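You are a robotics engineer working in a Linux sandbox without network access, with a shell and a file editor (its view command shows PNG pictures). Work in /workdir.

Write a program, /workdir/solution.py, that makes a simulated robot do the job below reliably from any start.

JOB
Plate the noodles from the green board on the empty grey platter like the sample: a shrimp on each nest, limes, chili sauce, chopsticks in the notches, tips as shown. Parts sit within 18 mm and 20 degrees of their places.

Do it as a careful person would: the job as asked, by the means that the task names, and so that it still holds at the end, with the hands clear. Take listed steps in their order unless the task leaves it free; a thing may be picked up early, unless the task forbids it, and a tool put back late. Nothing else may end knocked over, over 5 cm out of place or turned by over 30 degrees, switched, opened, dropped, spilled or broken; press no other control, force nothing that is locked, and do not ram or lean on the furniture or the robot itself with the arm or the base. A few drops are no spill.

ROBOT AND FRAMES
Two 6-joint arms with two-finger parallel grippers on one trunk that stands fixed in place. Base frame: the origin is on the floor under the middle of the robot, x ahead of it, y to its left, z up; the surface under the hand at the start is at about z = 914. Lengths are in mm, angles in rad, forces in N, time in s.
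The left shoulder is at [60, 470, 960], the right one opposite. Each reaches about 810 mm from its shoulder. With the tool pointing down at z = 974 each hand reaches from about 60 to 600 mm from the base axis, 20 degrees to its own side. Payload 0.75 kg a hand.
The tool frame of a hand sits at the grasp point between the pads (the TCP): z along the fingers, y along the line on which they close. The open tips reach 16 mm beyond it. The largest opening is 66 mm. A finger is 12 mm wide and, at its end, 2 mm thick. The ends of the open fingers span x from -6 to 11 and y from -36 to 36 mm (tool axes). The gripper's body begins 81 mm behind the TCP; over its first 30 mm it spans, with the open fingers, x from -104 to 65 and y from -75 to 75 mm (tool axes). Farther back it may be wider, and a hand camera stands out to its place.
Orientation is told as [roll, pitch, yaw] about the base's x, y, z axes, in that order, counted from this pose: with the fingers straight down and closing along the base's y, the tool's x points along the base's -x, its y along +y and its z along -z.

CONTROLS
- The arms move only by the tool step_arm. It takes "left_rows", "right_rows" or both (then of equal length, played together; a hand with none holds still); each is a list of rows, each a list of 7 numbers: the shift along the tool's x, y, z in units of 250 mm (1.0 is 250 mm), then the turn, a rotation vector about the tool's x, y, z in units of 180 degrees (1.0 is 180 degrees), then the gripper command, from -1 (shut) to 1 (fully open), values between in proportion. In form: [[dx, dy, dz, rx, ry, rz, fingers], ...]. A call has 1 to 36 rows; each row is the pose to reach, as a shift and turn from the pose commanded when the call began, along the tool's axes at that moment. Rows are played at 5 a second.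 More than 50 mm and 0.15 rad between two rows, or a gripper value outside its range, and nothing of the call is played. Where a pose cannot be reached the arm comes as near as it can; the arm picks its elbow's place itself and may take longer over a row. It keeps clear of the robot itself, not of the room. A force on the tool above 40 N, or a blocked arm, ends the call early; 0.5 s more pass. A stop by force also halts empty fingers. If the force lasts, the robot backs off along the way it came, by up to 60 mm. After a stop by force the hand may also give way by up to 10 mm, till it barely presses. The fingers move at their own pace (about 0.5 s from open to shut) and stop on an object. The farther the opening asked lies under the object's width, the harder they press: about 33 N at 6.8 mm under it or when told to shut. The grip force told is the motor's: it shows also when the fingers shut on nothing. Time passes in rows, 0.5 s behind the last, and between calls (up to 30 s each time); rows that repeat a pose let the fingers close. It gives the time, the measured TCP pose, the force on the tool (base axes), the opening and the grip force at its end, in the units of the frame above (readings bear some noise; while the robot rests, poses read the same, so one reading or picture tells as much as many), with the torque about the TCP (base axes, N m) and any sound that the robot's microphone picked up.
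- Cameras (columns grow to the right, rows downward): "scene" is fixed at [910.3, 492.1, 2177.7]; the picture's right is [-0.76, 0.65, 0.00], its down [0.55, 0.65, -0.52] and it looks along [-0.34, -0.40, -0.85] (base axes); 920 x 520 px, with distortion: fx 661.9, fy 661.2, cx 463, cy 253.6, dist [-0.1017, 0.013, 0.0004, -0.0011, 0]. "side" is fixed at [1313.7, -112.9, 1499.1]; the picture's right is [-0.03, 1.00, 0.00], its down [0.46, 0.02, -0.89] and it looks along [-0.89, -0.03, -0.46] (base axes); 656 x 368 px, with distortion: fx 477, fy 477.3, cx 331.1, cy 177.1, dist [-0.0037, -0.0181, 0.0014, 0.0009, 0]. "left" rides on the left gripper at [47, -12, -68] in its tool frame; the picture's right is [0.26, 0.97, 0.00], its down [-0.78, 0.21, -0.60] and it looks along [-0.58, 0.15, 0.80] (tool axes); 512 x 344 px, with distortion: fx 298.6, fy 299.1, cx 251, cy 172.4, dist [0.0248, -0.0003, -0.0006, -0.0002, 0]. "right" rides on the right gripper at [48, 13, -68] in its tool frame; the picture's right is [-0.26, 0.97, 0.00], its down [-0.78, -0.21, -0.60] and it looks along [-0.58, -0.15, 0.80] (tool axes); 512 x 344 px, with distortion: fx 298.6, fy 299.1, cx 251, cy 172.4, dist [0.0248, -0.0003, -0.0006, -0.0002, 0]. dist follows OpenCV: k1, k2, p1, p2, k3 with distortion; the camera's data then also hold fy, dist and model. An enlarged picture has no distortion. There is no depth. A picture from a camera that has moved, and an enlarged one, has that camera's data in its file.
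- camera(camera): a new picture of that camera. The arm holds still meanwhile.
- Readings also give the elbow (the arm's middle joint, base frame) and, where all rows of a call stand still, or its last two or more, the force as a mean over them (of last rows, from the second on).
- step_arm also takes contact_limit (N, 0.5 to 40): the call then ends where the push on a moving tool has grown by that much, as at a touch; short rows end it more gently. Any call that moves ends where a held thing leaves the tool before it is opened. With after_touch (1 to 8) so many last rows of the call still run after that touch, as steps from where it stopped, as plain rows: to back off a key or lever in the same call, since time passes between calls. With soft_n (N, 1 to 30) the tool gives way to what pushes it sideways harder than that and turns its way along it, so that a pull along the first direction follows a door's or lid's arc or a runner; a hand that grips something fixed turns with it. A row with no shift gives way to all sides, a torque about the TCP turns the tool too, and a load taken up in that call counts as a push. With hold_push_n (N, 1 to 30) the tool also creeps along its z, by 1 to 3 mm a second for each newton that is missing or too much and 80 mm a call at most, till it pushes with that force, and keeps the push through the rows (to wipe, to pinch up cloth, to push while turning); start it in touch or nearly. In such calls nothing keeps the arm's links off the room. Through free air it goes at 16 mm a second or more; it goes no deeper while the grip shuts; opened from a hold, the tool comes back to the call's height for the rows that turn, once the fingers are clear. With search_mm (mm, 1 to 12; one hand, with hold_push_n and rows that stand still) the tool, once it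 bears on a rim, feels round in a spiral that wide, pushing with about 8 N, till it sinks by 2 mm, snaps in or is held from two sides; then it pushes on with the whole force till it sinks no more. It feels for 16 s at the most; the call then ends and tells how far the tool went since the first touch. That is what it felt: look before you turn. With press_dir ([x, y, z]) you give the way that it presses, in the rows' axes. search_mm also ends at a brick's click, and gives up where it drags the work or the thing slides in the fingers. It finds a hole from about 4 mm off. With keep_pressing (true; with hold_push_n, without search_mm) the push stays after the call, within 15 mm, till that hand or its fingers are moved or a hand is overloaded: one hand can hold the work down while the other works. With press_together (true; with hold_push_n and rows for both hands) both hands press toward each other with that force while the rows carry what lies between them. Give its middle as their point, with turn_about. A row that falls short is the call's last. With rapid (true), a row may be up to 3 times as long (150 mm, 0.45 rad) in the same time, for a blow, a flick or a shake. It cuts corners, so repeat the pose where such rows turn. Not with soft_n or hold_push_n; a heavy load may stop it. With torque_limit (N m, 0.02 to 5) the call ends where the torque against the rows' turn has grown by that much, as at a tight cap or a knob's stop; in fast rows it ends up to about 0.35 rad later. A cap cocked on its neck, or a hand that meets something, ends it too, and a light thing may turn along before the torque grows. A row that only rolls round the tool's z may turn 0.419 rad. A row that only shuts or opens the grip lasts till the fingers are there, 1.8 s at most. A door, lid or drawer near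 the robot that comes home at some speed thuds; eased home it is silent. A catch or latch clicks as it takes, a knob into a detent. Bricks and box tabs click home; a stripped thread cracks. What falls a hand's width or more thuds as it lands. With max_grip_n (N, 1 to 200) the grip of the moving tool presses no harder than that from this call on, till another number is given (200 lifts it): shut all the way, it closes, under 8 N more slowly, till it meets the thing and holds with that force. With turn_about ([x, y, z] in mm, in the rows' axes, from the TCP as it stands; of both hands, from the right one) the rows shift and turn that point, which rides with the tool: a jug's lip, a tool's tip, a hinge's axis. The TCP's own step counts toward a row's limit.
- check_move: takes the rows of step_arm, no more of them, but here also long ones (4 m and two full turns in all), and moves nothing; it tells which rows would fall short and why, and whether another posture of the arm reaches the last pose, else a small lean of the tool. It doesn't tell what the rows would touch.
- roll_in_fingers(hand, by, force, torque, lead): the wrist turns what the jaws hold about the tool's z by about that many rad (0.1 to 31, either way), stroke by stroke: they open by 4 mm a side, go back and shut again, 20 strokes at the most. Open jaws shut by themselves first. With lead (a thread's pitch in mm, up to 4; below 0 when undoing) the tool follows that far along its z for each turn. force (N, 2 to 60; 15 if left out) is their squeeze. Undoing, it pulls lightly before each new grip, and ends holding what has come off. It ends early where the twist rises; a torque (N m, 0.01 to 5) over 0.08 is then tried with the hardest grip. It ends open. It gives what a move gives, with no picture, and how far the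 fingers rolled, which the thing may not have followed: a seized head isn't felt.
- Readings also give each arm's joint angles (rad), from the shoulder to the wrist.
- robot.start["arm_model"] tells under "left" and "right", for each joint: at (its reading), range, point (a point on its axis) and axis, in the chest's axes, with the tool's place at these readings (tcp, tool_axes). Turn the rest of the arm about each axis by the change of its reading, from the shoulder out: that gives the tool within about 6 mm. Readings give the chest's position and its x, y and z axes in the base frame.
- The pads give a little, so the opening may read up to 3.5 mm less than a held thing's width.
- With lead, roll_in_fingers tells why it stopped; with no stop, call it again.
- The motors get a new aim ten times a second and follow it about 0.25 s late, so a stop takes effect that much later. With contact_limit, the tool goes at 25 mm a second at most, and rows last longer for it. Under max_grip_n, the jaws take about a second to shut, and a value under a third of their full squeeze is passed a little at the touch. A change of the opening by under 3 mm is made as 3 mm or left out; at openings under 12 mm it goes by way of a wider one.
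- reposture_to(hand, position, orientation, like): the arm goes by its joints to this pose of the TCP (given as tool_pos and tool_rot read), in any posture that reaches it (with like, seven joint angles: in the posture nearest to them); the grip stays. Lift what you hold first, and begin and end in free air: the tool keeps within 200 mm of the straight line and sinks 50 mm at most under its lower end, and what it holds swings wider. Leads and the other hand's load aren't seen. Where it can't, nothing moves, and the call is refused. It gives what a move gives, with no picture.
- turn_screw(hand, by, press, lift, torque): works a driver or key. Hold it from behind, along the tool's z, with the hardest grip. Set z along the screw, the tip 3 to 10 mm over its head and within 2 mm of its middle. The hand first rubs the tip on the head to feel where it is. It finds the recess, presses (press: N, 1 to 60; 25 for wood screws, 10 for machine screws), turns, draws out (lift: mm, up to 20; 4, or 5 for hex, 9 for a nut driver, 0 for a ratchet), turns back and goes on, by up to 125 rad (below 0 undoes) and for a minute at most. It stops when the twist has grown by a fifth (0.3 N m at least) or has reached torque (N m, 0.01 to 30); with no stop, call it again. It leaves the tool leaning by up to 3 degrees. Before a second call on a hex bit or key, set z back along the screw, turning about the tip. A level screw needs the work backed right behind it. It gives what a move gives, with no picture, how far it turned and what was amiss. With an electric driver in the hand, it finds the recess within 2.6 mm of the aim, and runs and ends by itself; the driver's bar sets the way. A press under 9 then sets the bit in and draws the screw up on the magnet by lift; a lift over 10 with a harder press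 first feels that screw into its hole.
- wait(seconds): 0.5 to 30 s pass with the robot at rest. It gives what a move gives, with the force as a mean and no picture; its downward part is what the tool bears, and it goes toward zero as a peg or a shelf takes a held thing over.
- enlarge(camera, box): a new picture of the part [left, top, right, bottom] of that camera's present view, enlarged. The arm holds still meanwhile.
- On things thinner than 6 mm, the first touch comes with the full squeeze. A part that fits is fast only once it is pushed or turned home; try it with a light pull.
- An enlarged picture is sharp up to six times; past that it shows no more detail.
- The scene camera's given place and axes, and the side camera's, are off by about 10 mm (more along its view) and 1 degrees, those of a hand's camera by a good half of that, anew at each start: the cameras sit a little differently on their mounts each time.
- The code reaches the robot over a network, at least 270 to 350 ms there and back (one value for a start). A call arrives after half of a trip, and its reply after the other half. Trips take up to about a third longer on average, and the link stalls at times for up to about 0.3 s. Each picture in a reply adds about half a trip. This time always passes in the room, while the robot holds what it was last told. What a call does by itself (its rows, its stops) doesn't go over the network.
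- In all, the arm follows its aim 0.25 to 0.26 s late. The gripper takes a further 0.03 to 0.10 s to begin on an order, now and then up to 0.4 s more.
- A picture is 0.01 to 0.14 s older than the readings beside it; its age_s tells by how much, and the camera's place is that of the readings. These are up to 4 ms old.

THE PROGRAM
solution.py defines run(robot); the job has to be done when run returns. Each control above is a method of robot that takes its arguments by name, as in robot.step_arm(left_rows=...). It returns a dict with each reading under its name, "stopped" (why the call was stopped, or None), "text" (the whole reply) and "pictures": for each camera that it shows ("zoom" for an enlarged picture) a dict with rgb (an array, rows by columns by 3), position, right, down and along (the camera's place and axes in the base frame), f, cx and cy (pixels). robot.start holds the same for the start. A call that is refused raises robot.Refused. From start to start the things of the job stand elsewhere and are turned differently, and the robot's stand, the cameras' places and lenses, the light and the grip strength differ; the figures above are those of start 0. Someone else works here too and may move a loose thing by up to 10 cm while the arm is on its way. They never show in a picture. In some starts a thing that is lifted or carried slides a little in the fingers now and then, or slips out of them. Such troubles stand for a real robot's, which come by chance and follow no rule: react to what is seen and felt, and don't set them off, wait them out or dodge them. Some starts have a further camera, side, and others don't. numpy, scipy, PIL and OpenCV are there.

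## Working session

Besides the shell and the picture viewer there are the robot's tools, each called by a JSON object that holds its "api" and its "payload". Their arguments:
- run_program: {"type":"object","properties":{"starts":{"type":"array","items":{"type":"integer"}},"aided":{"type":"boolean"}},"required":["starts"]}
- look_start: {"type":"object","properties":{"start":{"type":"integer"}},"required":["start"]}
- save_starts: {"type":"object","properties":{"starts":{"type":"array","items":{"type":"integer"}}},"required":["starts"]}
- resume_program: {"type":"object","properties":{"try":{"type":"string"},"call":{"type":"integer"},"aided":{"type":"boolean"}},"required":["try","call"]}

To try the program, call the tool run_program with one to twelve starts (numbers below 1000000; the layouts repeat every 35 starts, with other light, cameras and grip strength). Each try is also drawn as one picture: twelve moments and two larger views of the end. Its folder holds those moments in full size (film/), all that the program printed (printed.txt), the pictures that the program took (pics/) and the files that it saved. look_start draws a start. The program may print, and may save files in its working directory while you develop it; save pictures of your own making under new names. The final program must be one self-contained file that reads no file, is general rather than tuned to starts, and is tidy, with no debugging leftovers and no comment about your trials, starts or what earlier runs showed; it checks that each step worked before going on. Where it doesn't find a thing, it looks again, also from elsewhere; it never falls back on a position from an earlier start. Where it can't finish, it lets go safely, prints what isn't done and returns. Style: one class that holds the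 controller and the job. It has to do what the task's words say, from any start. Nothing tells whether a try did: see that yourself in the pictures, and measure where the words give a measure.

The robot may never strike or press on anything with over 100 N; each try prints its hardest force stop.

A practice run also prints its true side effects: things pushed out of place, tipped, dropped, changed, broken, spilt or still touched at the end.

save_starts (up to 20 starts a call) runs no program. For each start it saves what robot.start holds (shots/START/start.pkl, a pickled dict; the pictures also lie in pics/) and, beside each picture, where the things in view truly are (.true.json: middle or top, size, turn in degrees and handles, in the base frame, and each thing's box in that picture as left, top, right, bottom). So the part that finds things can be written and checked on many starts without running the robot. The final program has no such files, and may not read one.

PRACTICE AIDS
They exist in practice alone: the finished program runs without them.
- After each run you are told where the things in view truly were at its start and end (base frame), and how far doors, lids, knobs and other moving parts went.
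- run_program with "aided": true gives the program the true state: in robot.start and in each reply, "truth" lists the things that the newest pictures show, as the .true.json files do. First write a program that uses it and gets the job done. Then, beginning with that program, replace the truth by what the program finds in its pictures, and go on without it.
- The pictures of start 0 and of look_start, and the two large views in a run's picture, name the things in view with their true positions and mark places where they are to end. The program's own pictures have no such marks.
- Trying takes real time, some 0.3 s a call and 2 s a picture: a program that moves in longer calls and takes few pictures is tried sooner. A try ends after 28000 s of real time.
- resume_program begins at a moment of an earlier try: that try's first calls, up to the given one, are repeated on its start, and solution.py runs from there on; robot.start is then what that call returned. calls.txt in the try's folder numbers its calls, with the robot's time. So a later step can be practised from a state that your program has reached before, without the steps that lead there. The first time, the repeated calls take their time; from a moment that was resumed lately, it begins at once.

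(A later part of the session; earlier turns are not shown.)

```bash
cd /workdir && cat src/b_see.py
```

```text
# The calibration is one vector. Each entry: its prior deviations.
CALIBRATION = {
    'scene': (12, 12, 20, 0.018, 0.018, 0.018),
    'platter': (25, 25, 0.08), 'board': (25, 25, 0.08),
    **{(hand, 'joints'): (0.012, 0.004, 0.005, 0.045, 0.035, 0.05) for hand in SIDE},
    **{(hand, 'base'): (5, 4, 1) for hand in SIDE},
    **{(hand, 'tool'): (0.8, 0.5, 0.5) for hand in SIDE},
    **{(hand, 'eye'): (4, 4, 7, 0.006, 0.006, 0.006) for hand in SIDE},
    **{(camera, 'shake'): (0.4, 0.4, 0.4, 0.002, 0.002, 0.002) for camera in ('scene', *SIDE)},
}
SLOT = {name: slice(end - len(CALIBRATION[name]), end)
        for name, end in zip(CALIBRATION, np.cumsum([len(entry) for entry in CALIBRATION.values()]))}
RELAY_COST = 2.0


class Plater:
    """The controller and the job."""

    def __init__(self, robot):
        self.robot, self.readings, self.rng = robot, robot.start, np.random.default_rng(0)
        self.spread = np.diag(np.concatenate(list(CALIBRATION.values())) ** 2.0)
        self.state = np.zeros(len(self.spread))
        self.white = {camera: np.array([0.2, 0.35, 5.0]) for camera in ('scene', *SIDE)}
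        self.mount = {hand: inverse(self.read_tool(hand)) @ develop(robot.start['pictures'][hand], self.white[hand]).told
                      for hand in SIDE}
        self.scene_mount = develop(robot.start['pictures']['scene'], self.white['scene']).told
        self.aim = {hand: joints_of(hand, self.read_tool(hand)) for hand in SIDE}
        self.grip, self.unsure = dict.fromkeys(SIDE, 1.0), dict.fromkeys(SIDE, 2)
        self.things, self.held, self.failed_grips, self.notch_vote = [], None, [], 0.0
        self.map_ground()

    # -------------------------------------------------------------------------------------- where things are

    def read_tool(self, hand):
        axes = Rotation.from_euler('xyz', self.readings[hand + '_tool_rot']).as_matrix() @ DOWN
        return pose(axes, self.readings[hand + '_tool_pos'])

    def true_tool(self, hand, joints, state):
        tool = tool_of(hand, joints + state[..., SLOT[hand, 'joints']]) @ self.flange(hand, state)
        return shifted(tool, state[..., SLOT[hand, 'base']])

    @staticmethod
    def flange(hand, state):
        return pose(position=state[..., SLOT[hand, 'tool']]) @ twist(state[..., SLOT[hand, 'shake']])

    def tool(self, hand):
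        """Where the tool truly is."""
        return self.true_tool(hand, joints_of(hand, self.read_tool(hand)), self.state)

    def joints_for(self, hand, tool):
        """The joint readings at which the tool is truly at this pose."""
        tool = shifted(tool, -self.state[SLOT[hand, 'base']]) @ inverse(self.flange(hand, self.state))
        return joints_of(hand, tool) - self.state[SLOT[hand, 'joints']]

    def eye(self, hand, state):
        return self.mount[hand] @ twist(state[..., SLOT[hand, 'eye']])

    def camera(self, view, state):
        if view.name == 'scene':
            return view.told @ twist(state[..., SLOT['scene']] + state[..., SLOT['scene', 'shake']])
        joints = joints_of(view.name, view.told @ inverse(self.mount[view.name]))
        return self.true_tool(view.name, joints, state) @ self.eye(view.name, state)

    def tray(self, name, state=None):
        place = (self.state if state is None else state)[..., SLOT[name]]
        return pose(about(Z, place[..., 2]), place * (1, 1, 0) + COUNTER * Z)

    def nearest_tray(self, thing):
        return min(TRAYS, key=lambda name: (np.abs((inverse(self.tray(name)) @ thing.pose)[:2, 3]) - np.array(TRAY_SIZE[name]) / 2).max())

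    def forget(self, name, value=0.0):
        slot = SLOT[name]
        self.state[slot], self.spread[slot], self.spread[:, slot] = value, 0, 0
        self.spread[slot, slot] = np.diag(np.square(CALIBRATION[name]))

    def map_ground(self):
        self.ground = np.full(MAP_SIZE[::-1], COUNTER, np.float32)
        for name, heights in RELIEFS.items():
            back = 2 * (inverse(self.tray(name)) @ pose(position=np.append(MAP_ORIGIN, 0)))[:2, [0, 1, 3]]
            back[:, 2] += np.array(heights.shape[::-1]) // 2
            laid = cv2.warpAffine(heights, back, MAP_SIZE, flags=cv2.INTER_NEAREST | cv2.WARP_INVERSE_MAP)
            self.ground = np.maximum(self.ground, COUNTER + laid)
        self.wider_ground = {margin: grown(self.ground, margin) for margin in (2, 6, 14)}
        x, y = np.meshgrid(*(np.arange(size) + origin for size, origin in zip(MAP_SIZE, MAP_ORIGIN)))
        foreign = (x > 700) | (y < self.tray('platter')[1, 3] - 175) | (y > self.tray('board')[1, 3] + 290)
        self.wider_ground[14][foreign] = COUNTER + SURROUNDINGS

    def support(self, kind):
        """The height map that a part of this kind can lie on."""
        return with_things(self.ground, [thing for thing in self.things if kind == 'shrimp' and thing.kind == 'nest'])

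    # -------------------------------------------------------------------------------------- seeing

    def picture(self, camera, points=None):
        """A new view; of the scene camera enlarged so that it just shows these points."""
        if points is None:
            picture = self.robot.camera(camera=camera)['pictures'][camera]
        else:
            lens = self.robot.start['pictures'][camera]
            seen = transform(inverse(self.scene_mount @ twist(self.state[SLOT['scene']])), points)
            flat = seen[:, :2] / seen[:, 2:]
            pixels = flat * (1 + lens['dist'][0] * (flat ** 2).sum(1, keepdims=True)) * lens['f'] + (lens['cx'], lens['cy'])
            whole = np.array(lens['rgb'].shape[1::-1])
            size = whole * np.clip((np.ptp(pixels, axis=0) / whole).max(), 1 / 6, 1)
            corner = np.clip((pixels.min(0) + pixels.max(0) - size) / 2, 0, whole - size)
            picture = self.robot.enlarge(camera=camera, box=[int(v) for v in (*corner, *(corner + size))])['pictures']['zoom']
        view = develop(picture, self.white[camera])
        view.name, self.white[camera] = camera, view.white
        self.forget((camera, 'shake'))
        view.pose, view.frame = self.camera(view, self.state), view.hidden
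        if camera in SIDE:
            view.opening = self.readings[camera + '_gripper_width']
            self.hide_fingers(view)
        return view

    def finger_sights(self, view):
        return [Record(view=view, shape=shape, evidence=view.chance['robot'], hidden=view.frame, spacing=1,
                       place=lambda state, y=side * view.opening / 2: inverse(self.eye(view.name, state)) @ pose(position=y * Y))
                for side, shape in FINGERS.items()]

    def hide_fingers(self, view):
        view.hidden = view.frame.copy()
        for sight in self.finger_sights(view):
            view.hidden |= silhouette(view, sight.shape, sight.place(self.state), 4)

    def fit_fingers(self, view, reaches):
        """Find the place of a hand's camera on the hand."""
        view.hidden, sights = view.frame, self.finger_sights(view)
        state, spread = fit_outlines(sights, self.state, self.spread, reaches)
        found = all(sight.share > 0.5 for sight in sights)
        if found:
            self.state, self.spread = state, spread
        self.hide_fingers(view)
        return found

    def find_tray(self, view, name):
        """Find a tray anew, as a rectangle of its colour and size. The sample's platter shows less of the colour."""
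        chance, spots = from_above(view, view.chance[name], COUNTER + 12, 2)
        mask = ((chance > 0.5) & (spots[..., 0] > 265)).astype(np.uint8)
        count, labels = cv2.connectedComponents(cv2.morphologyEx(mask, cv2.MORPH_OPEN, np.ones((3, 3), np.uint8)))
        old, found = self.state[SLOT[name]].copy(), []
        for label in range(1, count):
            inside = spots[labels == label].astype(np.float32)
            middle, size, angle = cv2.minAreaRect(inside)
            if np.abs(np.array(sorted(size)[::-1]) - TRAY_SIZE[name]).max() < 45:
                turned = wrapped(2 * (np.radians(angle + 90 * (size[0] < size[1])) - old[2])) / 2
                found.append((np.linalg.norm(middle - old[:2]) if old.any() else -len(inside), (*middle, old[2] + turned)))
        if found:
            riders = [thing for thing in self.things if self.nearest_tray(thing) == name]
            before = self.tray(name)
            self.forget(name, min(found)[1])
            for thing in riders:
                thing.pose = self.tray(name) @ inverse(before) @ thing.pose
            self.map_ground()
        return bool(found)

    def cover(self, view, things, margin=3):
        hidden = view.hidden.copy()
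        for thing in things:
            hidden |= silhouette(view, KINDS[thing.kind].shape, inverse(view.pose) @ thing.pose, margin)
        return hidden

    def tray_sights(self, view):
        """The platter is seen by the top of its rim, the board together with its dark sides."""
        hidden = self.cover(view, self.things + [self.held] * bool(self.held))
        evidence = {name: np.exp(-((view.colour[..., :2] - np.float32(SURFACES[name][:2])) ** 2).sum(-1) / 0.013)
                    for name in TRAYS}
        evidence['board'] = np.clip(-5 * view.colour[..., 2] - 1.75, evidence['board'], 1)
        return [Record(name=name, view=view, shape=shape, hidden=hidden, spacing=4, evidence=evidence[name],
                       place=lambda state, name=name: inverse(self.camera(view, state)) @ self.tray(name, state))
                for name, shape in TRAYS.items()]

    def fit_trays(self, views, reaches):
        """Refine the calibration on the trays' outlines. Gives the sights that do not match."""
        sights = [sight for view in views for sight in self.tray_sights(view)]
        state, spread = fit_outlines(sights, self.state, self.spread, reaches)
        wrong = [sight for sight in sights if sight.share < 0.4]
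        self.sights = sights
        if wrong:
            state, spread = fit_outlines([sight for sight in sights if sight.share >= 0.4], self.state, self.spread, reaches)
        for thing in self.things:
            nearest = self.nearest_tray(thing)
            thing.pose = self.tray(nearest, state) @ inverse(self.tray(nearest)) @ thing.pose
        self.state, self.spread = state, spread
        for view in views:
            view.pose = self.camera(view, state)
        self.map_ground()
        return wrong

    def orient_board(self, view):
        """Turn the board's frame so that its rests lie under the red chopsticks."""
        strip = grid(np.arange(-130, 20, 2), np.arange(-105, -40), (BOARD_TOP + 18,))
        placed = inverse(view.pose) @ self.tray('board')
        here, opposite = (lookup(view.chance['red'], project(view, transform(placed, strip * (k, k, 1)))).sum() for k in (1, -1))
        if opposite > here:
            self.state[SLOT['board']][2] += np.pi
            self.map_ground()

    def weigh_notches(self, view):
        """Add to the vote on which end of the platter has the notches: there the rim's brightness varies."""
        rims = np.array([grid(end * np.arange(96, 147), side * np.array([80.5, 82, 83.5]), (17,))
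                         for end in (1, -1) for side in (1, -1)])
        pixels = project(view, transform(inverse(view.pose) @ self.tray('platter'), rims))
        if not lookup(self.cover(view, self.things).view(np.uint8), pixels, cv2.INTER_NEAREST).any():
            light = lookup(view.colour, pixels)[..., 2].reshape(2, 2, -1, 3)
            variation = np.abs(light[:, :, 3:] - light[:, :, :-3]).mean((1, 2, 3))
            self.notch_vote += np.log(variation[0] / variation[1])

    def judge(self, view, kind, hidden, near):
        """A function that lays poses of a part down and tells how well they match the picture."""
        evidence, heights, back = evidence_for(view, kind, hidden), self.support(kind), inverse(view.pose)
        area = agreement(view, kind, evidence, back @ near)[1].mean() * (1 - NEUTRAL)

        def judge(poses):
            poses = lowered(KINDS[kind].shape, poses, heights)
            rise = poses[..., 2, 3] - near[..., 2, 3].mean()
            return poses, agreement(view, kind, evidence, back @ poses)[0] / area - 0.015 * rise
        return judge

    def quality(self, view, thing, hidden):
        """The share of a thing that is in view, and how well that share matches (1 is best)."""
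        placed = inverse(view.pose) @ thing.pose
        evidence = evidence_for(view, thing.kind, hidden)
        match, area = agreement(view, thing.kind, evidence, placed)
        evidence[~hidden] = NEUTRAL + 1
        visible = agreement(view, thing.kind, evidence, placed)[0]
        return visible / area, match / max(visible, 1e-6) / (1 - NEUTRAL)

    def seat(self, thing):
        """Lay a thing level on its support where it cannot be leaning, or hardly is. Gives whether it lies level."""
        shape, heights = KINDS[thing.kind].shape, self.support(thing.kind)
        level = lowered(shape, pose(about(Z, heading(thing.pose)), thing.pose[:3, 3]), heights)
        even = np.ptp(height_at(heights, transform(level, shape.skin * (1.1, 1.1, 1)))) < 1
        offset = np.abs((transform(level, shape.skin) - transform(thing.pose, shape.skin))[:, 2]).max()
        if offset < (12 if even else 4):
            thing.pose = level
        return thing.pose is level

    def polish(self, view, thing, hidden):
        """Fit a thing's outline."""
        level = thing is not self.held and self.seat(thing)
        kind, placed = KINDS[thing.kind], inverse(view.pose) @ thing.pose
        evidence = np.minimum(evidence_for(view, thing.kind, view.frame).max(-1), 1)
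        sight = Record(view=view, shape=kind.shape, evidence=evidence, hidden=hidden, spacing=2,
                       place=lambda step: placed @ twist(step))
        doubt = kind.doubt * ((1, 1, 0.2, 0.2, 0.2, 1) if level else 1)
        step = fit_outlines([sight], np.zeros(6), np.diag(doubt ** 2), (3, 3, 2, 2, 1.5, 1.2))[0]
        thing.edge = sight.share
        if sight.share > 0.35:
            thing.pose = thing.pose @ twist(step)
            if level:
                self.seat(thing)

    def in_front(self, view, thing):
        distance = [np.linalg.norm(other.pose[:3, 3] - view.pose[:3, 3]) - 2 * other.pose[2, 3]
                    for other in (thing, *self.things)]
        nearer = [other for other, d in zip(self.things, distance[1:]) if d < distance[0] and other is not thing]
        return nearer + [self.held] * bool(self.held)

    def track(self, view, focus):
        """Refine the things that this view shows well, and the one in focus. Drop those that are no longer there."""
        for thing in list(self.things):
            hidden = self.cover(view, self.in_front(view, thing))
            visible, match = self.quality(view, thing, hidden)
            needed = 0.3 if view.name == 'scene' or thing is focus else 0.85
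            if visible < needed or np.linalg.norm(thing.pose[:3, 3] - view.pose[:3, 3]) > view.f / 0.8:
                continue
            judge = self.judge(view, thing.kind, hidden, thing.pose)
            moved = Record(kind=thing.kind, pose=climb(judge, thing.pose[None], KINDS[thing.kind].play * 0.6, 7, self.rng)[0])
            new_visible, new_match = self.quality(view, moved, hidden)
            if new_match * new_visible > match * visible + 0.08:
                thing.pose, match = moved.pose, new_match
            thing.match = match
            if match < 0.5:
                self.things = [other for other in self.things if other is not thing]
            else:
                self.polish(view, thing, hidden)

    def detect(self, view):
        """Look for the parts that are not known yet."""
        for name, kind in KINDS.items():
            for attempt in range(kind.count + 2):
                if sum(thing.kind == name for thing in self.things + [self.held] * bool(self.held)) == kind.count:
                    break
                others = [thing for thing in self.things if not (name == 'shrimp' and thing.kind == 'nest')]
                hidden = self.cover(view, others + [self.held] * bool(self.held), 1)
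                if attempt == 0:
                    guesses = self.guesses(view, name, hidden)
                starts = next(guesses, None)
                if starts is None:
                    break
                judge = self.judge(view, name, hidden, starts)
                found = climb(judge, starts, kind.play, 12, self.rng)[0]
                thing = Record(kind=name, pose=found)
                visible, thing.match = self.quality(view, thing, hidden)
                if visible > 0.5 and thing.match > 0.7:
                    self.polish(view, thing, self.cover(view, self.in_front(view, thing)))
                    self.things.append(thing)

    def guesses(self, view, name, hidden):
        """Yield groups of starting poses, one for each likely place of a part, from its outline as seen from above."""
        kind, heights = KINDS[name], self.support(name)[::2, ::2]
        evidence = evidence_for(view, name, hidden)[..., 0] * ~hidden
        if name == 'shrimp':
            evidence += view.chance['red'] * ~hidden
        elif name != 'stick':
            evidence = evidence_for(view, name, hidden).max(-1) * ~hidden
        above, spots = from_above(view, evidence, heights + kind.half, 2)
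        above[self.out_of_bounds(spots)] = 0
        above[np.linalg.norm(spots - view.pose[:2, 3], axis=-1) > view.f / 0.6] = 0
        angles, size = np.linspace(0, 2 * np.pi, 90 if name == 'stick' else 1, endpoint=False), 57 if name == 'stick' else 16
        responses = []
        for angle in angles:
            points = kind.shape.points[kind.shape.parts == 0] if name == 'stick' else kind.shape.points
            template = np.zeros((2 * size + 1,) * 2, np.float32)
            hull = cv2.convexHull(np.round((points @ about(Z, angle).T)[:, :2] / 2 + size).astype(np.int32))
            cv2.fillConvexPoly(template, hull, 1)
            responses.append(cv2.filter2D(above, -1, template / template.sum(), borderType=cv2.BORDER_CONSTANT))
        response, angle_at = np.max(responses, 0), angles[np.argmax(responses, 0)]
        while response.max() > 0.3:
            at = np.unravel_index(response.argmax(), response.shape)
            spot, angle = np.append(spots[at], heights[at] + kind.half), angle_at[at]
            local = (spots - spots[at]) @ about(Z, angle)[:2, :2]
            response[np.linalg.norm(local / ((12, 130) if name == 'stick' else 36), axis=-1) < 1] = 0
            if name == 'stick':
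                yield pose(about(Z, np.array([angle, angle + np.pi])), spot - np.outer((0, 50), about(Z, angle)[:, 1]))
            else:
                yield pose(about(Z, np.linspace(0, 2 * np.pi, 2 if kind.round else 8, endpoint=False)), spot)

    def out_of_bounds(self, spots):
        """Spots that belong to the sample, the stove or the robot."""
        platter = np.abs(transform(inverse(self.tray('platter')), np.dstack([spots, spots[..., :1]]))[..., :2])
        beyond = spots[..., 1] < self.tray('platter')[1, 3] - 130
        return (spots[..., 0] < 262) | (spots[..., 0] > 690) | beyond & (platter > (175, 100)).any(-1)

    def observe(self, view, focus=None):
        """Learn all that a view shows. Gives the names of the trays that are not where they were."""
        for name in TRAYS:
            self.spread[SLOT[name], SLOT[name]] += np.diag(np.square([0.4, 0.4, 0.002]))
        moved = [sight.name for sight in self.fit_trays([view], (4, 3, 2, 1.5))]
        if not moved or view.name != 'scene':
            self.track(view, focus)
            self.detect(view)
        return moved
```

```bash
cd /workdir && cat src/e_job.py; cat dev/harness.py dev/mk.sh dev/sum.py
```

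```text
    # -------------------------------------------------------------------------------------- looking

    def zoom_on(self, name, margin):
        """An enlarged view of a tray, the things nearest to it and a margin."""
        corners = transform(self.tray(name), grid(*np.outer(TRAY_SIZE[name], (-0.5, 0.5)), (20,)))
        points = np.vstack([corners, *(thing.pose[:3, 3] for thing in self.things if self.nearest_tray(thing) == name)])
        return self.picture('scene', (points[:, None] + margin * np.array([X, -X, Y, -Y])).reshape(-1, 3))

    def view_pose(self, hand, spot, roll, tilt):
        """A pose from which the hand's camera sees a spot on the counter."""
        bearing = np.arctan2(*(spot[:2] - shoulder(hand)[:2])[::-1])
        axes = about(Z, bearing) @ about(Y, -tilt) @ DOWN @ about(Z, roll)
        sight = axes @ unit(np.array([-0.4, 0, 1]))
        return self.within_reach(hand, pose(axes, np.append(spot[:2], COUNTER) + 150 * sight / sight[2]))

    def calibrate(self):
        """Find the trays, and fit the cameras and the arms to their outlines in views from all sides."""
        self.grip = dict.fromkeys(SIDE, 1.0)
        for hand in SIDE:
            self.park(hand)
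            if not any(self.fit_fingers(self.picture(hand), (14, 10, 8, 6, 4, 2, 1, 0.7)) for attempt in range(3)):
                return False
        whole = self.picture('scene')
        if not all(self.find_tray(whole, name) for name in TRAYS):
            return False
        views = [self.zoom_on(name, 70) for name in TRAYS]
        for hand, name in (('left', 'board'), ('right', 'platter')):
            for roll, tilt, along in ((-2.3, 0.5, 90), (-1.4, 0, -90), (-0.5, 0.3, 60), (0.4, 0, -60), (1.3, 0.5, 90),
                                      (2.2, 0.1, -90), (0.8, 0.6, None)):
                spot = (transform(self.tray(name), along * X[None])[0] if along else
                        (self.tray('board')[:3, 3] + self.tray('platter')[:3, 3]) / 2)
                self.travel(hand, self.view_pose(hand, spot, roll * SIDE[hand], tilt), 42)
                views.append(self.picture(hand))
            self.park(hand)
        wrong = self.fit_trays(views, (25, 25, 20, 15, 12, 10, 8, 6, 5, 4, 3, 3, 2, 2, 1.5))
        self.spread *= 6
        self.orient_board(views[1])
        self.weigh_notches(views[0])
        return len(wrong) < 6 and not any(sight.view.name == 'scene' for sight in wrong)

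    def missing(self):
        known = [thing.kind for thing in self.things + [self.held] * bool(self.held)]
        return [name for name, kind in KINDS.items() if known.count(name) < kind.count]

    def survey(self):
        """Bring all knowledge up to date from the scene camera, with both arms out of its way."""
        for hand in SIDE:
            self.park(hand)
        for margin in (50, 140):
            for name in TRAYS:
                for moved in self.observe(self.zoom_on(name, margin)):
                    self.find_tray(self.picture('scene'), moved)
                    self.fit_trays([self.zoom_on(moved, 70)], (15, 12, 10, 8, 6, 5, 4, 3, 2, 1.5))
                    self.observe(self.zoom_on(moved, margin))
            if not self.missing():
                return

    def search(self):
        """Look round the trays from close by, until all parts are known."""
        for hand, name in (('left', 'board'), ('right', 'platter')):
            for x, y in ((-1, -1), (0, -1), (1, -1), (1, 1), (0, 1), (-1, 1)):
                if self.missing():
                    spot = transform(self.tray(name), np.array([[150 * x, 0.4 * TRAY_SIZE[name][1] * y, 0]]))[0]
                    self.travel(hand, self.view_pose(hand, spot, self.rng.uniform(-1, 1), 0.3))
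                    self.look(hand)
            self.park(hand)

    def look(self, hand, focus=None):
        """Learn from the hand's camera. Gives the names of the trays that are not where they were."""
        view = self.picture(hand)
        if self.held:
            self.check_held(view)
        return self.observe(view, focus)

    def check_held(self, view):
        """Measure how the part sits between the fingers."""
        thing, tool = self.held, view.pose @ inverse(self.eye(view.name, self.state))
        expected, back = tool @ thing.in_hand, inverse(view.pose)
        evidence = evidence_for(view, thing.kind, view.hidden)
        area = agreement(view, thing.kind, evidence, back @ expected)[1] * (1 - NEUTRAL)

        def judge(poses):
            change = difference(thing.in_hand, inverse(tool) @ poses)
            doubt = 0.006 * np.linalg.norm(change * (1, 1, 1, 20, 20, 20), axis=-1)
            return poses, agreement(view, thing.kind, evidence, back @ poses)[0] / area - doubt
        play = KINDS[thing.kind].play + (0, 0, 5, 0, 0, 0)
        thing.pose = climb(judge, expected[None], 0.6 * play, 10, self.rng)[0]
        self.polish(view, thing, view.hidden)
        thing.match = self.quality(view, thing, view.hidden)[1]
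        thing.in_hand = inverse(tool) @ thing.pose

    # -------------------------------------------------------------------------------------- the job

    def approach(self, move):
        """Bring the hand over a thing and look at it from there, until the grip is settled. Gives that grip, or None."""
        hand, thing, grip = move.hand, move.thing, self.choose_grip(move)
        for attempt in range(4):
            before, self.grip[hand] = grip, 2 * grip.opening / OPEN - 1
            if not self.travel(hand, grip.tool @ pose(position=-48 * Z)):
                self.failed_grips.append(grip.tool)
                return None
            self.look(hand, thing)
            grip = self.choose_grip(move, before.tool) if any(other is thing for other in self.things) else None
            if grip is None:
                break
            change = difference(before.tool, grip.tool)
            if np.linalg.norm(change[:3]) < 8 and np.linalg.norm(change[3:]) < 0.25:
                return grip
        self.failed_grips.append(before.tool)
        return None

    def pick(self, move):
        """Take a thing and try the grip with a short lift. Gives whether it is in the hand."""
        hand, thing, grip = move.hand, move.thing, self.approach(move)
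        if grip is None:
            return False
        self.grip[hand] = 2 * grip.opening / OPEN - 1
        tips = fingers_at(grip.tool, grip.opening)
        touch = thing.kind == 'lime' and (tips[:, 2] - height_at(self.ground, tips)).min() < FLOOR_GAP + 1
        if (self.move(hand, [grip.tool @ pose(position=-36 * Z)], 8) and self.settle(hand, shifted(grip.tool, 2 * touch * Z), 6)
                and (not touch or self.move(hand, [shifted(grip.tool, -2.5 * Z)], 3, touching=True))):
            thing.width, start = self.set_fingers(hand, 0, max_grip_n=GRIP_FORCE[thing.kind]), self.tool(hand)
            if abs(thing.width + 1 - grip.width) < 0.1 * grip.width + 3:
                self.move(hand, [shifted(start, 9 * Z)], 3)
                if self.set_fingers(hand, 0) > thing.width - 1.5:
                    self.things = [other for other in self.things if other is not thing]
                    self.held, thing.origin, thing.in_hand = thing, start, inverse(start) @ thing.pose
                    return True
                if self.readings[hand + '_gripper_width'] > 0.6 * thing.width:
                    self.move(hand, [shifted(start, 2 * Z)], 3, touching=True)
        self.failed_grips.append(grip.tool)
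        self.let_go(hand, grip.opening)
        return False

    def let_go(self, hand, opening):
        """Open the fingers and draw them back along their length."""
        self.held = None
        self.set_fingers(hand, opening)
        self.move(hand, [self.tool(hand) @ pose(position=-back * Z) for back in (12, 50)], 10)

    def put_pose(self, hand, goal):
        """The best tool pose that sets the held part down on a goal, or None."""
        thing, width = self.held, self.readings[hand + '_gripper_width']
        turns, drops = LEEWAY[thing.kind], np.array([0, 1, 2, 3.5, 5])
        tools = shifted((goal @ turns.poses @ inverse(thing.in_hand))[:, None], np.outer(drops, Z))
        costs = self.strain(hand, tools, min(width + 11, OPEN), width, self.obstacles(self.things))
        costs = costs + turns.costs[:, None] + 0.7 * drops
        return tools.reshape(-1, 4, 4)[costs.argmin()] if np.isfinite(costs).any() else None

    def carry(self, hand, goal):
        """Bring the held part over a goal and check there how it sits in the fingers. Gives the tool's last pose, or None."""
        tool = self.put_pose(hand, goal)
        for attempt in range(4):
            if tool is None or not self.travel(hand, shifted(tool, 14 * Z), 24):
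                break
            trays = {name: self.tray(name) for name in TRAYS}
            name = self.nearest_tray(Record(pose=goal))
            if name in self.look(hand):
                break
            goal = self.tray(name) @ inverse(trays[name]) @ goal
            before, tool = tool, self.put_pose(hand, goal)
            if tool is not None and np.linalg.norm(difference(before, tool) * (1, 1, 1, 40, 40, 40)) < 14:
                return tool
        return None

    def put(self, move):
        """Set the held part down on its goal or, where that fails, back where it was."""
        hand, thing = move.hand, self.held
        tool = self.carry(hand, move.goal)
        if tool is None and self.still_holds(hand):
            self.failed_grips.append(thing.origin)
            tool = shifted(thing.origin, Z)
            self.travel(hand, shifted(tool, 14 * Z), 24)
        if tool is not None and self.settle(hand, shifted(tool, 6 * Z), 6):
            self.move(hand, [shifted(tool, -Z)], 3, touching=True)
        if self.readings[hand + '_gripper_width'] > 0.6 * thing.width:
            thing.pose = self.tool(hand) @ thing.in_hand
            self.seat(thing)
            self.things.append(thing)
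        self.let_go(hand, min(thing.width + 11, OPEN))
        self.look(hand, thing)

    def work(self):
        """Gives the places that are still empty at the end."""
        if not any(self.calibrate() for attempt in range(2)):
            return self.places()
        if self.notch_vote < 0:
            self.state[SLOT['platter']][2] += np.pi
            self.map_ground()
        searches = 0
        for attempt in range(45):
            self.survey()
            places = self.places()
            move = self.next_move(places)
            if move is None:
                if all(place.thing for place in places) or searches == 3:
                    break
                searches += 1
                self.search()
            elif self.pick(move):
                self.put(move)
        return [place for place in places if not place.thing]


def run(robot):
    empty = Plater(robot).work()
    print('Not done: ' + ', '.join(place.kind for place in empty) if empty else 'All parts are plated.')
"""development wrapper: logs everything, the controller itself never sees the truth"""
import pickle,time,traceback,sys
from sol import *
import sol,viz
np.set_printoptions(linewidth=220,suppress=True,precision=1)
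NAME={'noodle nest':'nest','jumbo shrimp':'shrimp','lime wedge':'lime','chili sauce dish':'dish','red chopstick':'stick'}
class Log:
    def __init__(s,robot,start=None):
        s.r=robot; s.start=start or robot.start; s.Refused=robot.Refused; s.n=0; s.truth=s.start.get('truth'); s.f=open('log.pkl','wb'); pickle.dump(('start',{},s.start),s.f); s.t0=time.time()
    def __getattr__(s,name):
        def f(**k):
            r=getattr(s.r,name)(**k); s.n+=1; q=dict(r); q['pictures']={}
            for c,p in r.get('pictures',{}).items():
                q['pictures'][c]=dict(p,rgb=cv2.imencode('.png',p['rgb'])[1]); s.truth=r.get('truth')
            pickle.dump((name,k,q),s.f); s.f.flush(); return r
        return f
OUT=None
def say(*a):
    global OUT
    OUT=OUT or open('dbg.txt','w'); print(*a,file=OUT,flush=True)
class Dbg(Plater):
    mv=None
    def play(s,hand,aims,**k):
        s.mv=s.mv or open('moves.pkl','wb'); s.played=aims; return super().play(hand,aims,**k)
    def tag(s): return f"[{s.robot.n} {s.readings['t']:.0f}s]"
    def move(s,hand,w,pace,**k):
        q0=joints_of(hand,s.read_tool(hand)); a0=s.aim[hand]; s.played=[]; ok=super().move(hand,w,pace,**k); pickle.dump(dict(hand=hand,q0=q0,a0=a0,aims=np.array(s.played),a1=s.aim[hand],q1=joints_of(hand,s.read_tool(hand)),ok=ok,pace=pace,held=s.held and s.held.kind,n=s.robot.n),s.mv); s.mv.flush(); T=s.within_reach(hand,w[-1]); M=s.tool(hand)
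        say(s.tag(),'   move',hand[0],pace,'to',T[:3,3],'err',M[:3,3]-T[:3,3],f'{np.degrees(np.linalg.norm(difference(T,M)[3:])):.1f}','F',s.readings[hand+'_contact_force'],'w',s.readings[hand+'_gripper_width'],s.readings[hand+'_finger_force'],(s.readings['stopped'] or '')[:70],'SHORT'*('out of reach' in s.readings['text']),s.readings.get('sound') or s.readings.get('sounds') or ''); return ok
    def set_fingers(s,hand,o,**k):
        w=super().set_fingers(hand,o,**k); say(s.tag(),'   fingers',round(o,1),'->',w,s.readings[hand+'_finger_force'],(s.readings['stopped'] or '')[:60]); return w
    def cmp(s,t):
        T=[x for x in s.robot.truth or [] if NAME.get(x['name'])==t.kind]
        if not T: return ''
        G=s.gauge(); p=transform(G,t.pose[None,:3,3])[0]; x=min(T,key=lambda x:np.linalg.norm(p-x['centre']))
        return f"err {p-x['centre']} yaw {0 if KINDS[t.kind].round else np.degrees(wrapped(np.arctan2(t.pose[1,0],t.pose[0,0])+heading(G)-np.radians(x['yaw']))):.0f} tilt {np.degrees(lean(t.pose)):.0f}/{x['tilt']}"
    def gauge(s):
        s.tt=getattr(s,'tt',{})
        for x in (s.robot.start.get('truth') or [])*(not s.tt)+(s.robot.truth or []): s.tt[x['name']]=np.array(x['centre'],float)
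        try: A=np.array([s.tt['oblong platter'],s.tt['garnish board']])[:,:2]
        except KeyError: return np.eye(4)
        B=np.array([s.tray('platter')[:2,3],s.tray('board')[:2,3]]); a=np.arctan2(*(A[1]-A[0])[::-1])-np.arctan2(*(B[1]-B[0])[::-1]); R=about(Z,a)
        return pose(R,np.append(A.mean(0),0)-R@np.append(B.mean(0),0))
    def observe(s,view,*a,**k):
        old={id(t):(t,t.pose.copy()) for t in s.things}; w=super().observe(view,*a,**k); o=[]
        for t in s.things:
            if id(t) not in old: o.append(f'\n        NEW {t.kind} {t.pose[:3,3]} m{t.match:.2f} e{t.edge:.2f} {s.cmp(t)}')
            else:
                d=difference(old.pop(id(t))[1],t.pose); d[5]*=not KINDS[t.kind].round
                if np.linalg.norm(d[:3])>2.5 or np.linalg.norm(d[3:])>.15 or t is getattr(s,'focus',None) and view.name!='scene': o.append(f'\n        upd {t.kind} {t.pose[:3,3]} by {np.linalg.norm(d[:3]):.1f}/{np.degrees(np.linalg.norm(d[3:])):.0f} m{t.match:.2f} e{t.edge:.2f} {s.cmp(t)}')
        for t,p in old.values(): o.append(f'\n        LOST {t.kind} {p[:3,3]} m{t.match:.2f}')
        say(s.tag(),'  see',view.name,' '.join(f'{x.name[0]}{x.share*10:.0f}' for x in s.sights if x.share==x.share),'WRONG'*len(w),*o)
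        cv2.imwrite(f'v{s.robot.n:03d}.jpg',viz.draw(s,view),[1,85]); return w
    def check_held(s,view):
        old=s.held.in_hand; super().check_held(view); d=difference(old,s.held.in_hand); say(s.tag(),'  held',s.held.kind,'shift(tool)',s.held.in_hand[:3,3]-old[:3,3],'turn',np.degrees(old[:3,:3]@d[3:]),f'm{s.held.match:.2f} e{s.held.edge:.2f}',s.cmp(s.held))
    def calibrate(s):
        ok=super().calibrate(); G=s.gauge(); say(s.tag(),'calibrated',ok,'vote',round(s.notch_vote,1),' '.join(f'{x.name[0]}{x.share*10:.0f}' for x in s.sights if x.share==x.share),'gauge',G[:2,3],*[np.degrees(s.state[SLOT[h,'joints']]) for h in SIDE]); return ok
    def dump(s):
        D={k:v for k,v in s.__dict__.items() if k not in('robot','mv','sights','ground','wider_ground','focus')}
        D['things']=[Record(**{k:(None if k=='view' else v) for k,v in t.__dict__.items()}) for t in s.things]
        D['readings']={k:v for k,v in s.readings.items() if k!='pictures'}; D['n']=s.robot.n; D['truth']=s.robot.truth
        pickle.dump(D,open(f'st{s.robot.n:03d}.pkl','wb'))
    @classmethod
    def resumed(cls,robot,folder,n):
        import lg
        D=pickle.load(open(f'/workdir/runs/{folder}/st{n:03d}.pkl','rb')); start=pickle.load(open(f'/workdir/runs/{folder}/log.pkl','rb'))[2]
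        robot=Log(robot,start); robot.n=D.pop('n'); robot.truth=D.pop('truth'); s=cls(robot); s.__dict__.update(D); s.map_ground(); return s
    def next_move(s,places):
        s.dump(); t0=time.time(); m=super().next_move(places); say(s.tag(),'PLACES',''.join('x' if p.thing else '-' for p in places),'missing',s.missing(),f'real {time.time()-s.robot.t0:.0f}s')
        if m: s.focus=m.thing; say(s.tag(),'MOVE',m.thing.kind,m.hand,'final' if m.final else 'relay',f'cost {m.cost:.1f}',m.thing.pose[:3,3],f'lean {np.degrees(lean(m.thing.pose)):.0f}','->',m.goal[:3,3],s.cmp(m.thing))
        return m
    def choose_grip(s,m,near=None):
        g=super().choose_grip(m,near); say(s.tag(),'  grip',g and f'w{g.width} tilt {180-np.degrees(lean(g.tool)):.0f} at {g.tool[:3,3]}'); return g
    def pick(s,m):
        ok=super().pick(m)
        if not ok: say(s.tag(),'PICK FAILED')
        return ok
def run(robot,cls=Dbg):
    try:
        P=cls(Log(robot)); e=P.work(); print('empty:',[p.kind for p in e or []]); say('END',[p.kind for p in e or []])
    except Exception: say(traceback.format_exc()); print(traceback.format_exc()[-600:])
#!/bin/bash
cd /workdir/src; cat $(ls [a-z]_*.py) > ../dev/sol.py
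import sys,re,glob
for d in sorted(sum([glob.glob(f'/workdir/runs/{a}*') for a in sys.argv[1:]],[])):
    L=open(d+'/dbg.txt').read().split('\n'); o=[]; n=''
    for l in L:
        m=re.match(r'\[(\d+) (\d+)s\]',l); n=m[1] if m else n
        if 'calibrated' in l: o.append('cal '+' '.join(l.split()[3:6]))
        if ' MOVE ' in l: w=l.split(); o.append(f"{n}:{w[3][:2]}{w[4][0].upper()}{'>'*(w[5]=='relay')}{float(w[7]):.0f}")
        if 'PICK FAILED' in l: o.append('FAIL')
        if 'LOST' in l: o.append('lost-'+l.split()[1][:2])
        if 'WRONG' in l: o.append('WRONG')
        if 'SHORT' in l: o.append('SHORT@'+n)
        if 'stopped' in l: o.append(('DROP@' if 'held' in l else 'STOP@')+n)
        if 'missing' in l and 'missing []' not in l: o.append('miss'+re.search(r'missing (\[.*\])',l)[1].replace("'",''))
        if 'PLACES' in l: last=l.split()[3]+' '+l.split()[1]+' real '+l.split()[-1]
        if 'Error' in l or l.startswith('END'): o.append(l[:150])
    print(d.split('/')[-1],' '.join(o),'|',last)
```

View /workdir/start0/pics/000_scene.png

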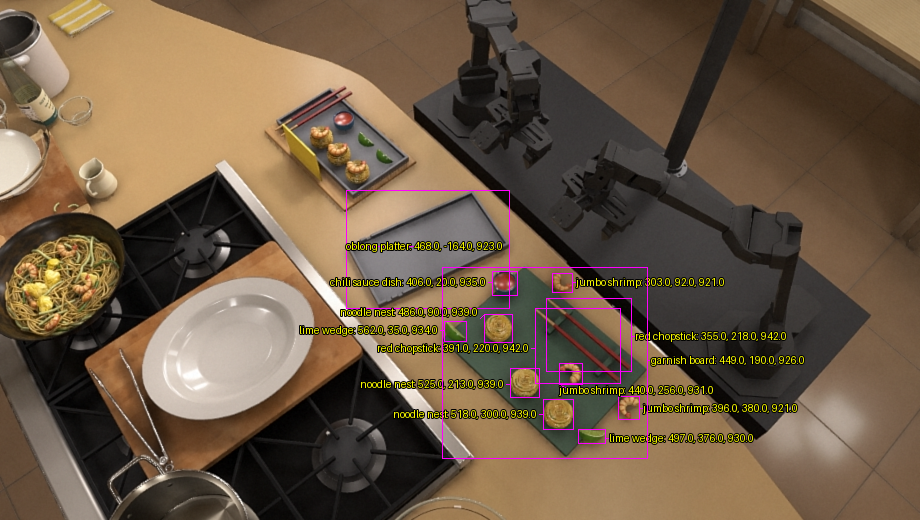

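```bash
cd /workdir && ls runs; ls runs/017_start12 | head -30; python3 dev/sum.py 017; cat dev/j5.py
```

```text
003_start3
004_start3
005_start1
006_start0
006_start12
006_start20
006_start28
006_start3
006_start31
006_start7
006_start9
007_start0
007_start12
007_start9
008_start40
008_start41
008_start42
009_start0
010_start0
010_start7
011_start7
012_start7
013_start7
014_start7
015_start7
016_start7
017_start0
017_start12
017_start4
017_start7
018_start0
calls.txt
dbg.txt
film
film.png
log.pkl
moves.pkl
pics
printed.txt
solution.py
st043.pkl
st064.pkl
st085.pkl
st107.pkl
st114.pkl
st133.pkl
st150.pkl
st168.pkl
st187.pkl
st192.pkl
st213.pkl
st232.pkl
st258.pkl
st276.pkl
st293.pkl
st314.pkl
st329.pkl
st350.pkl
st367.pkl
st385.pkl
st405.pkl
017_start0 cal True vote 2.9 41:neL>3 59:neR0 80:neL2 98:neL>3 116:neR0 138:shL>3 157:shR0 177:shR2 198:shL2 218:liL>3 FAIL 232:liL>4 253:liR0 DROP@261 FAIL 267:liR0 FAIL 275:liR1 DROP@284 FAIL 290:liR1 DROP@300 FAIL 307:liR1 FAIL 321:liR2 DROP@330 FAIL 337:liR2 DROP@346 FAIL 352:liR1 FAIL 363:liR1 FAIL 372:liR2 FAIL 382:liR2 DROP@391 FAIL 397:liR2 DROP@404 FAIL 410:liR2 DROP@420 FAIL 427:liR2 DROP@436 FAIL 443:liR2 DROP@451 FAIL 457:liR2 DROP@466 FAIL 473:liR2 494:liL>8 DROP@503 FAIL 509:liL>8 FAIL 521:liL>9 FAIL 534:liR10 FAIL 541:liL>5 DROP@550 FAIL 556:liL>6 DROP@567 FAIL 572:liL>8 FAIL 577:diR0 598:stL>4 618:stR1 WRONG 636:stL>4 655:stR1 END ['lime'] | xxxxxx-xxxx 1712s] real 1578s
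017_start12 cal True vote 2.8 43:neL1 WRONG 64:neL1 85:neL1 107:neL2 lost-ne FAIL 114:neL2 133:shL2 DROP@142 150:shL2 WRONG 168:shL2 DROP@178 187:shL4 FAIL 192:shL>4 213:shL>4 232:shR1 258:shL>3 DROP@268 276:shL1 293:liL>3 314:liR0 DROP@324 FAIL 329:liR0 350:liL>3 DROP@359 367:liR0 DROP@377 385:diR2 405:stL6 426:shR1 lost-sh FAIL lost-ne lost-li 436:stL6 lost-ne 454:stL8 lost-ne lost-ne lost-ne lost-ne END ['shrimp', 'lime'] | xxxx-x-xxxx 1186s] real 1155s
017_start4 cal True vote 3.0 43:neL>3 63:neR0 82:neL>3 102:neR0 121:neL>3 139:neR0 160:shL>3 178:shR0 197:shL>3 217:shR0 238:shR0 256:shL>3 lost-li 275:shR0 295:liR5 313:liR6 333:diR1 351:stL>4 372:stR0 390:stL>3 411:stR0 END [] | xxxxxxxxxxx 1008s] real 990s
017_start7 cal True vote 2.6 41:neL1 58:neL0 77:neL0 lost-li 96:shL2 116:shL1 133:shL1 154:shL1 171:liL3 193:liL>6 214:liR1 237:diL>4 256:diR1 276:stL>6 294:stR3 314:stL>6 332:stR2 END [] | xxxxxxxxxxx 885s] real 856s
from j4 import *
import pickle,os
def data():
    if os.path.exists('j5.pkl'): return pickle.load(open('j5.pkl','rb'))
    o=[]
    for run in('017_start4','017_start7','017_start0','017_start12','016_start7'[:0]):
        if not run: continue
        M={m['n']:m for m in stream(f'/workdir/runs/{run}/moves.pkl')}
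        for h in SIDE:
            T0,D=chain(run,h)
            for d in D: d.pace=M[d.n]['pace'] if d.n in M else 0
            o.append((h,T0,D))
    pickle.dump(o,open('j5.pkl','wb')); return o
DATA=data()
def sim(p,show=False):
    out=[]
    for h,T0,D in DATA:
        E=T0.copy(); qp=joints_of(h,T0); b=np.zeros(6); c=np.zeros(6)
        P=np.diag(np.r_[[5]*3,[.012]*3,np.radians(p['b']),np.radians(p['c'])]**2); ctr=T0[:3,3]; qa=qp
        for i,d in enumerate(D):
            A=joints_of(h,E@d.P); q=qp; sg=np.zeros(6)
            for a in A:
                s_,bd=slack(h,a); n=np.clip(q,a+s_+b-bd-c,a+s_+b+bd+c); sg=np.where(abs(n-q)>1e-4,np.sign(n-q),sg); q=n
            qp=d.q
            if d.pace==0: continue
            k=np.exp(-np.linalg.norm(tool_of(h,A[-1])[:3,3]-tool_of(h,qa)[:3,3])/p['L']); qa=A[-1]
            b*=k; Fm=np.r_[np.ones(6),[k]*6,np.ones(6)]; P=P*np.outer(Fm,Fm); P[6:12,6:12]+=np.diag(np.radians(p['b'])**2)*(1-k*k)
            P[:6,:6]+=np.diag(np.r_[[p['qv']]*3,[p['qw']]*3]**2)
            e=d.q-q; mm=tool_of(h,d.q)[:3,3]-tool_of(h,q)[:3,3]
            if d.pace!=3 and i>4: out.append(np.r_[mm,d.pace,np.degrees(e)])
            if d.pace==3: continue
            C=pose(position=ctr); T=E@d.P[-1]
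            H=np.c_[(joints_of(h,C@twist(1e-4*np.diag([100]*3+[1]*3))@inverse(C)@T)-A[-1]).T/(1e-4*np.r_[[100]*3,[1]*3]),np.eye(6),-np.diag(sg)]
            R=np.diag(np.radians(p['r'])**2*np.where(sg==0,25,1)); S=H@P@H.T+R; m=e@np.linalg.solve(S,e); S=S+R*max(m/12-1,0)
            K=P@H.T@np.linalg.inv(S); x=K@e; P=P-K@H@P; E=C@twist(x[:6])@inverse(C)@E; b+=x[6:12]; c+=x[12:]
        if show: print(h,len(D),'c',np.degrees(c))
    out=np.array(out); n=np.linalg.norm(out[:,:3],axis=1)
    if show:
        for pc in(42,36,24,10,8,6): o=out[out[:,3]==pc]; print(pc,len(o),'mean',o[:,:3].mean(0),'rms',np.sqrt((o[:,:3]**2).mean(0)),'p95',np.percentile(np.linalg.norm(o[:,:3],axis=1),95).round(1),'deg',o[:,4:].std(0))
    return np.sqrt((n[out[:,3]<40]**2).mean())
p0=dict(b=[.05,.15,.15,.05,.1,.05],c=[.03,.15,.1,.03,.05,.03],r=[.08,.13,.22,.09,.2,.14],L=300,qv=.05,qw=1e-4)
if __name__=='__main__':
    print(sim(p0,True))
    for k,v in(('b',[1e-3]*6),('b',[.1,.3,.3,.1,.2,.1]),('c',[1e-3]*6),('L',100),('L',1000),('qv',.3),('qv',.7),('qw',6e-4)): print(k,v,round(sim({**p0,k:v}),3),flush=True)
    print(round(sim({**p0,'b':[1e-3]*6,'c':[1e-3]*6,'qv':.5}),3))
    M=[m for r in('017_start4','017_start7','017_start0','017_start12') for m in re.findall(r'move . (?:36|24|10|8|6) to \[.*?\] err \[(.*?)\]',open(f'/workdir/runs/{r}/dbg.txt').read())] if (re:=__import__('re')) else 0
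    n=np.array([np.linalg.norm(np.array(m.split(),float)) for m in M]); n=n[n<15]; print('online',np.sqrt((n**2).mean()),np.percentile(n,95))
```

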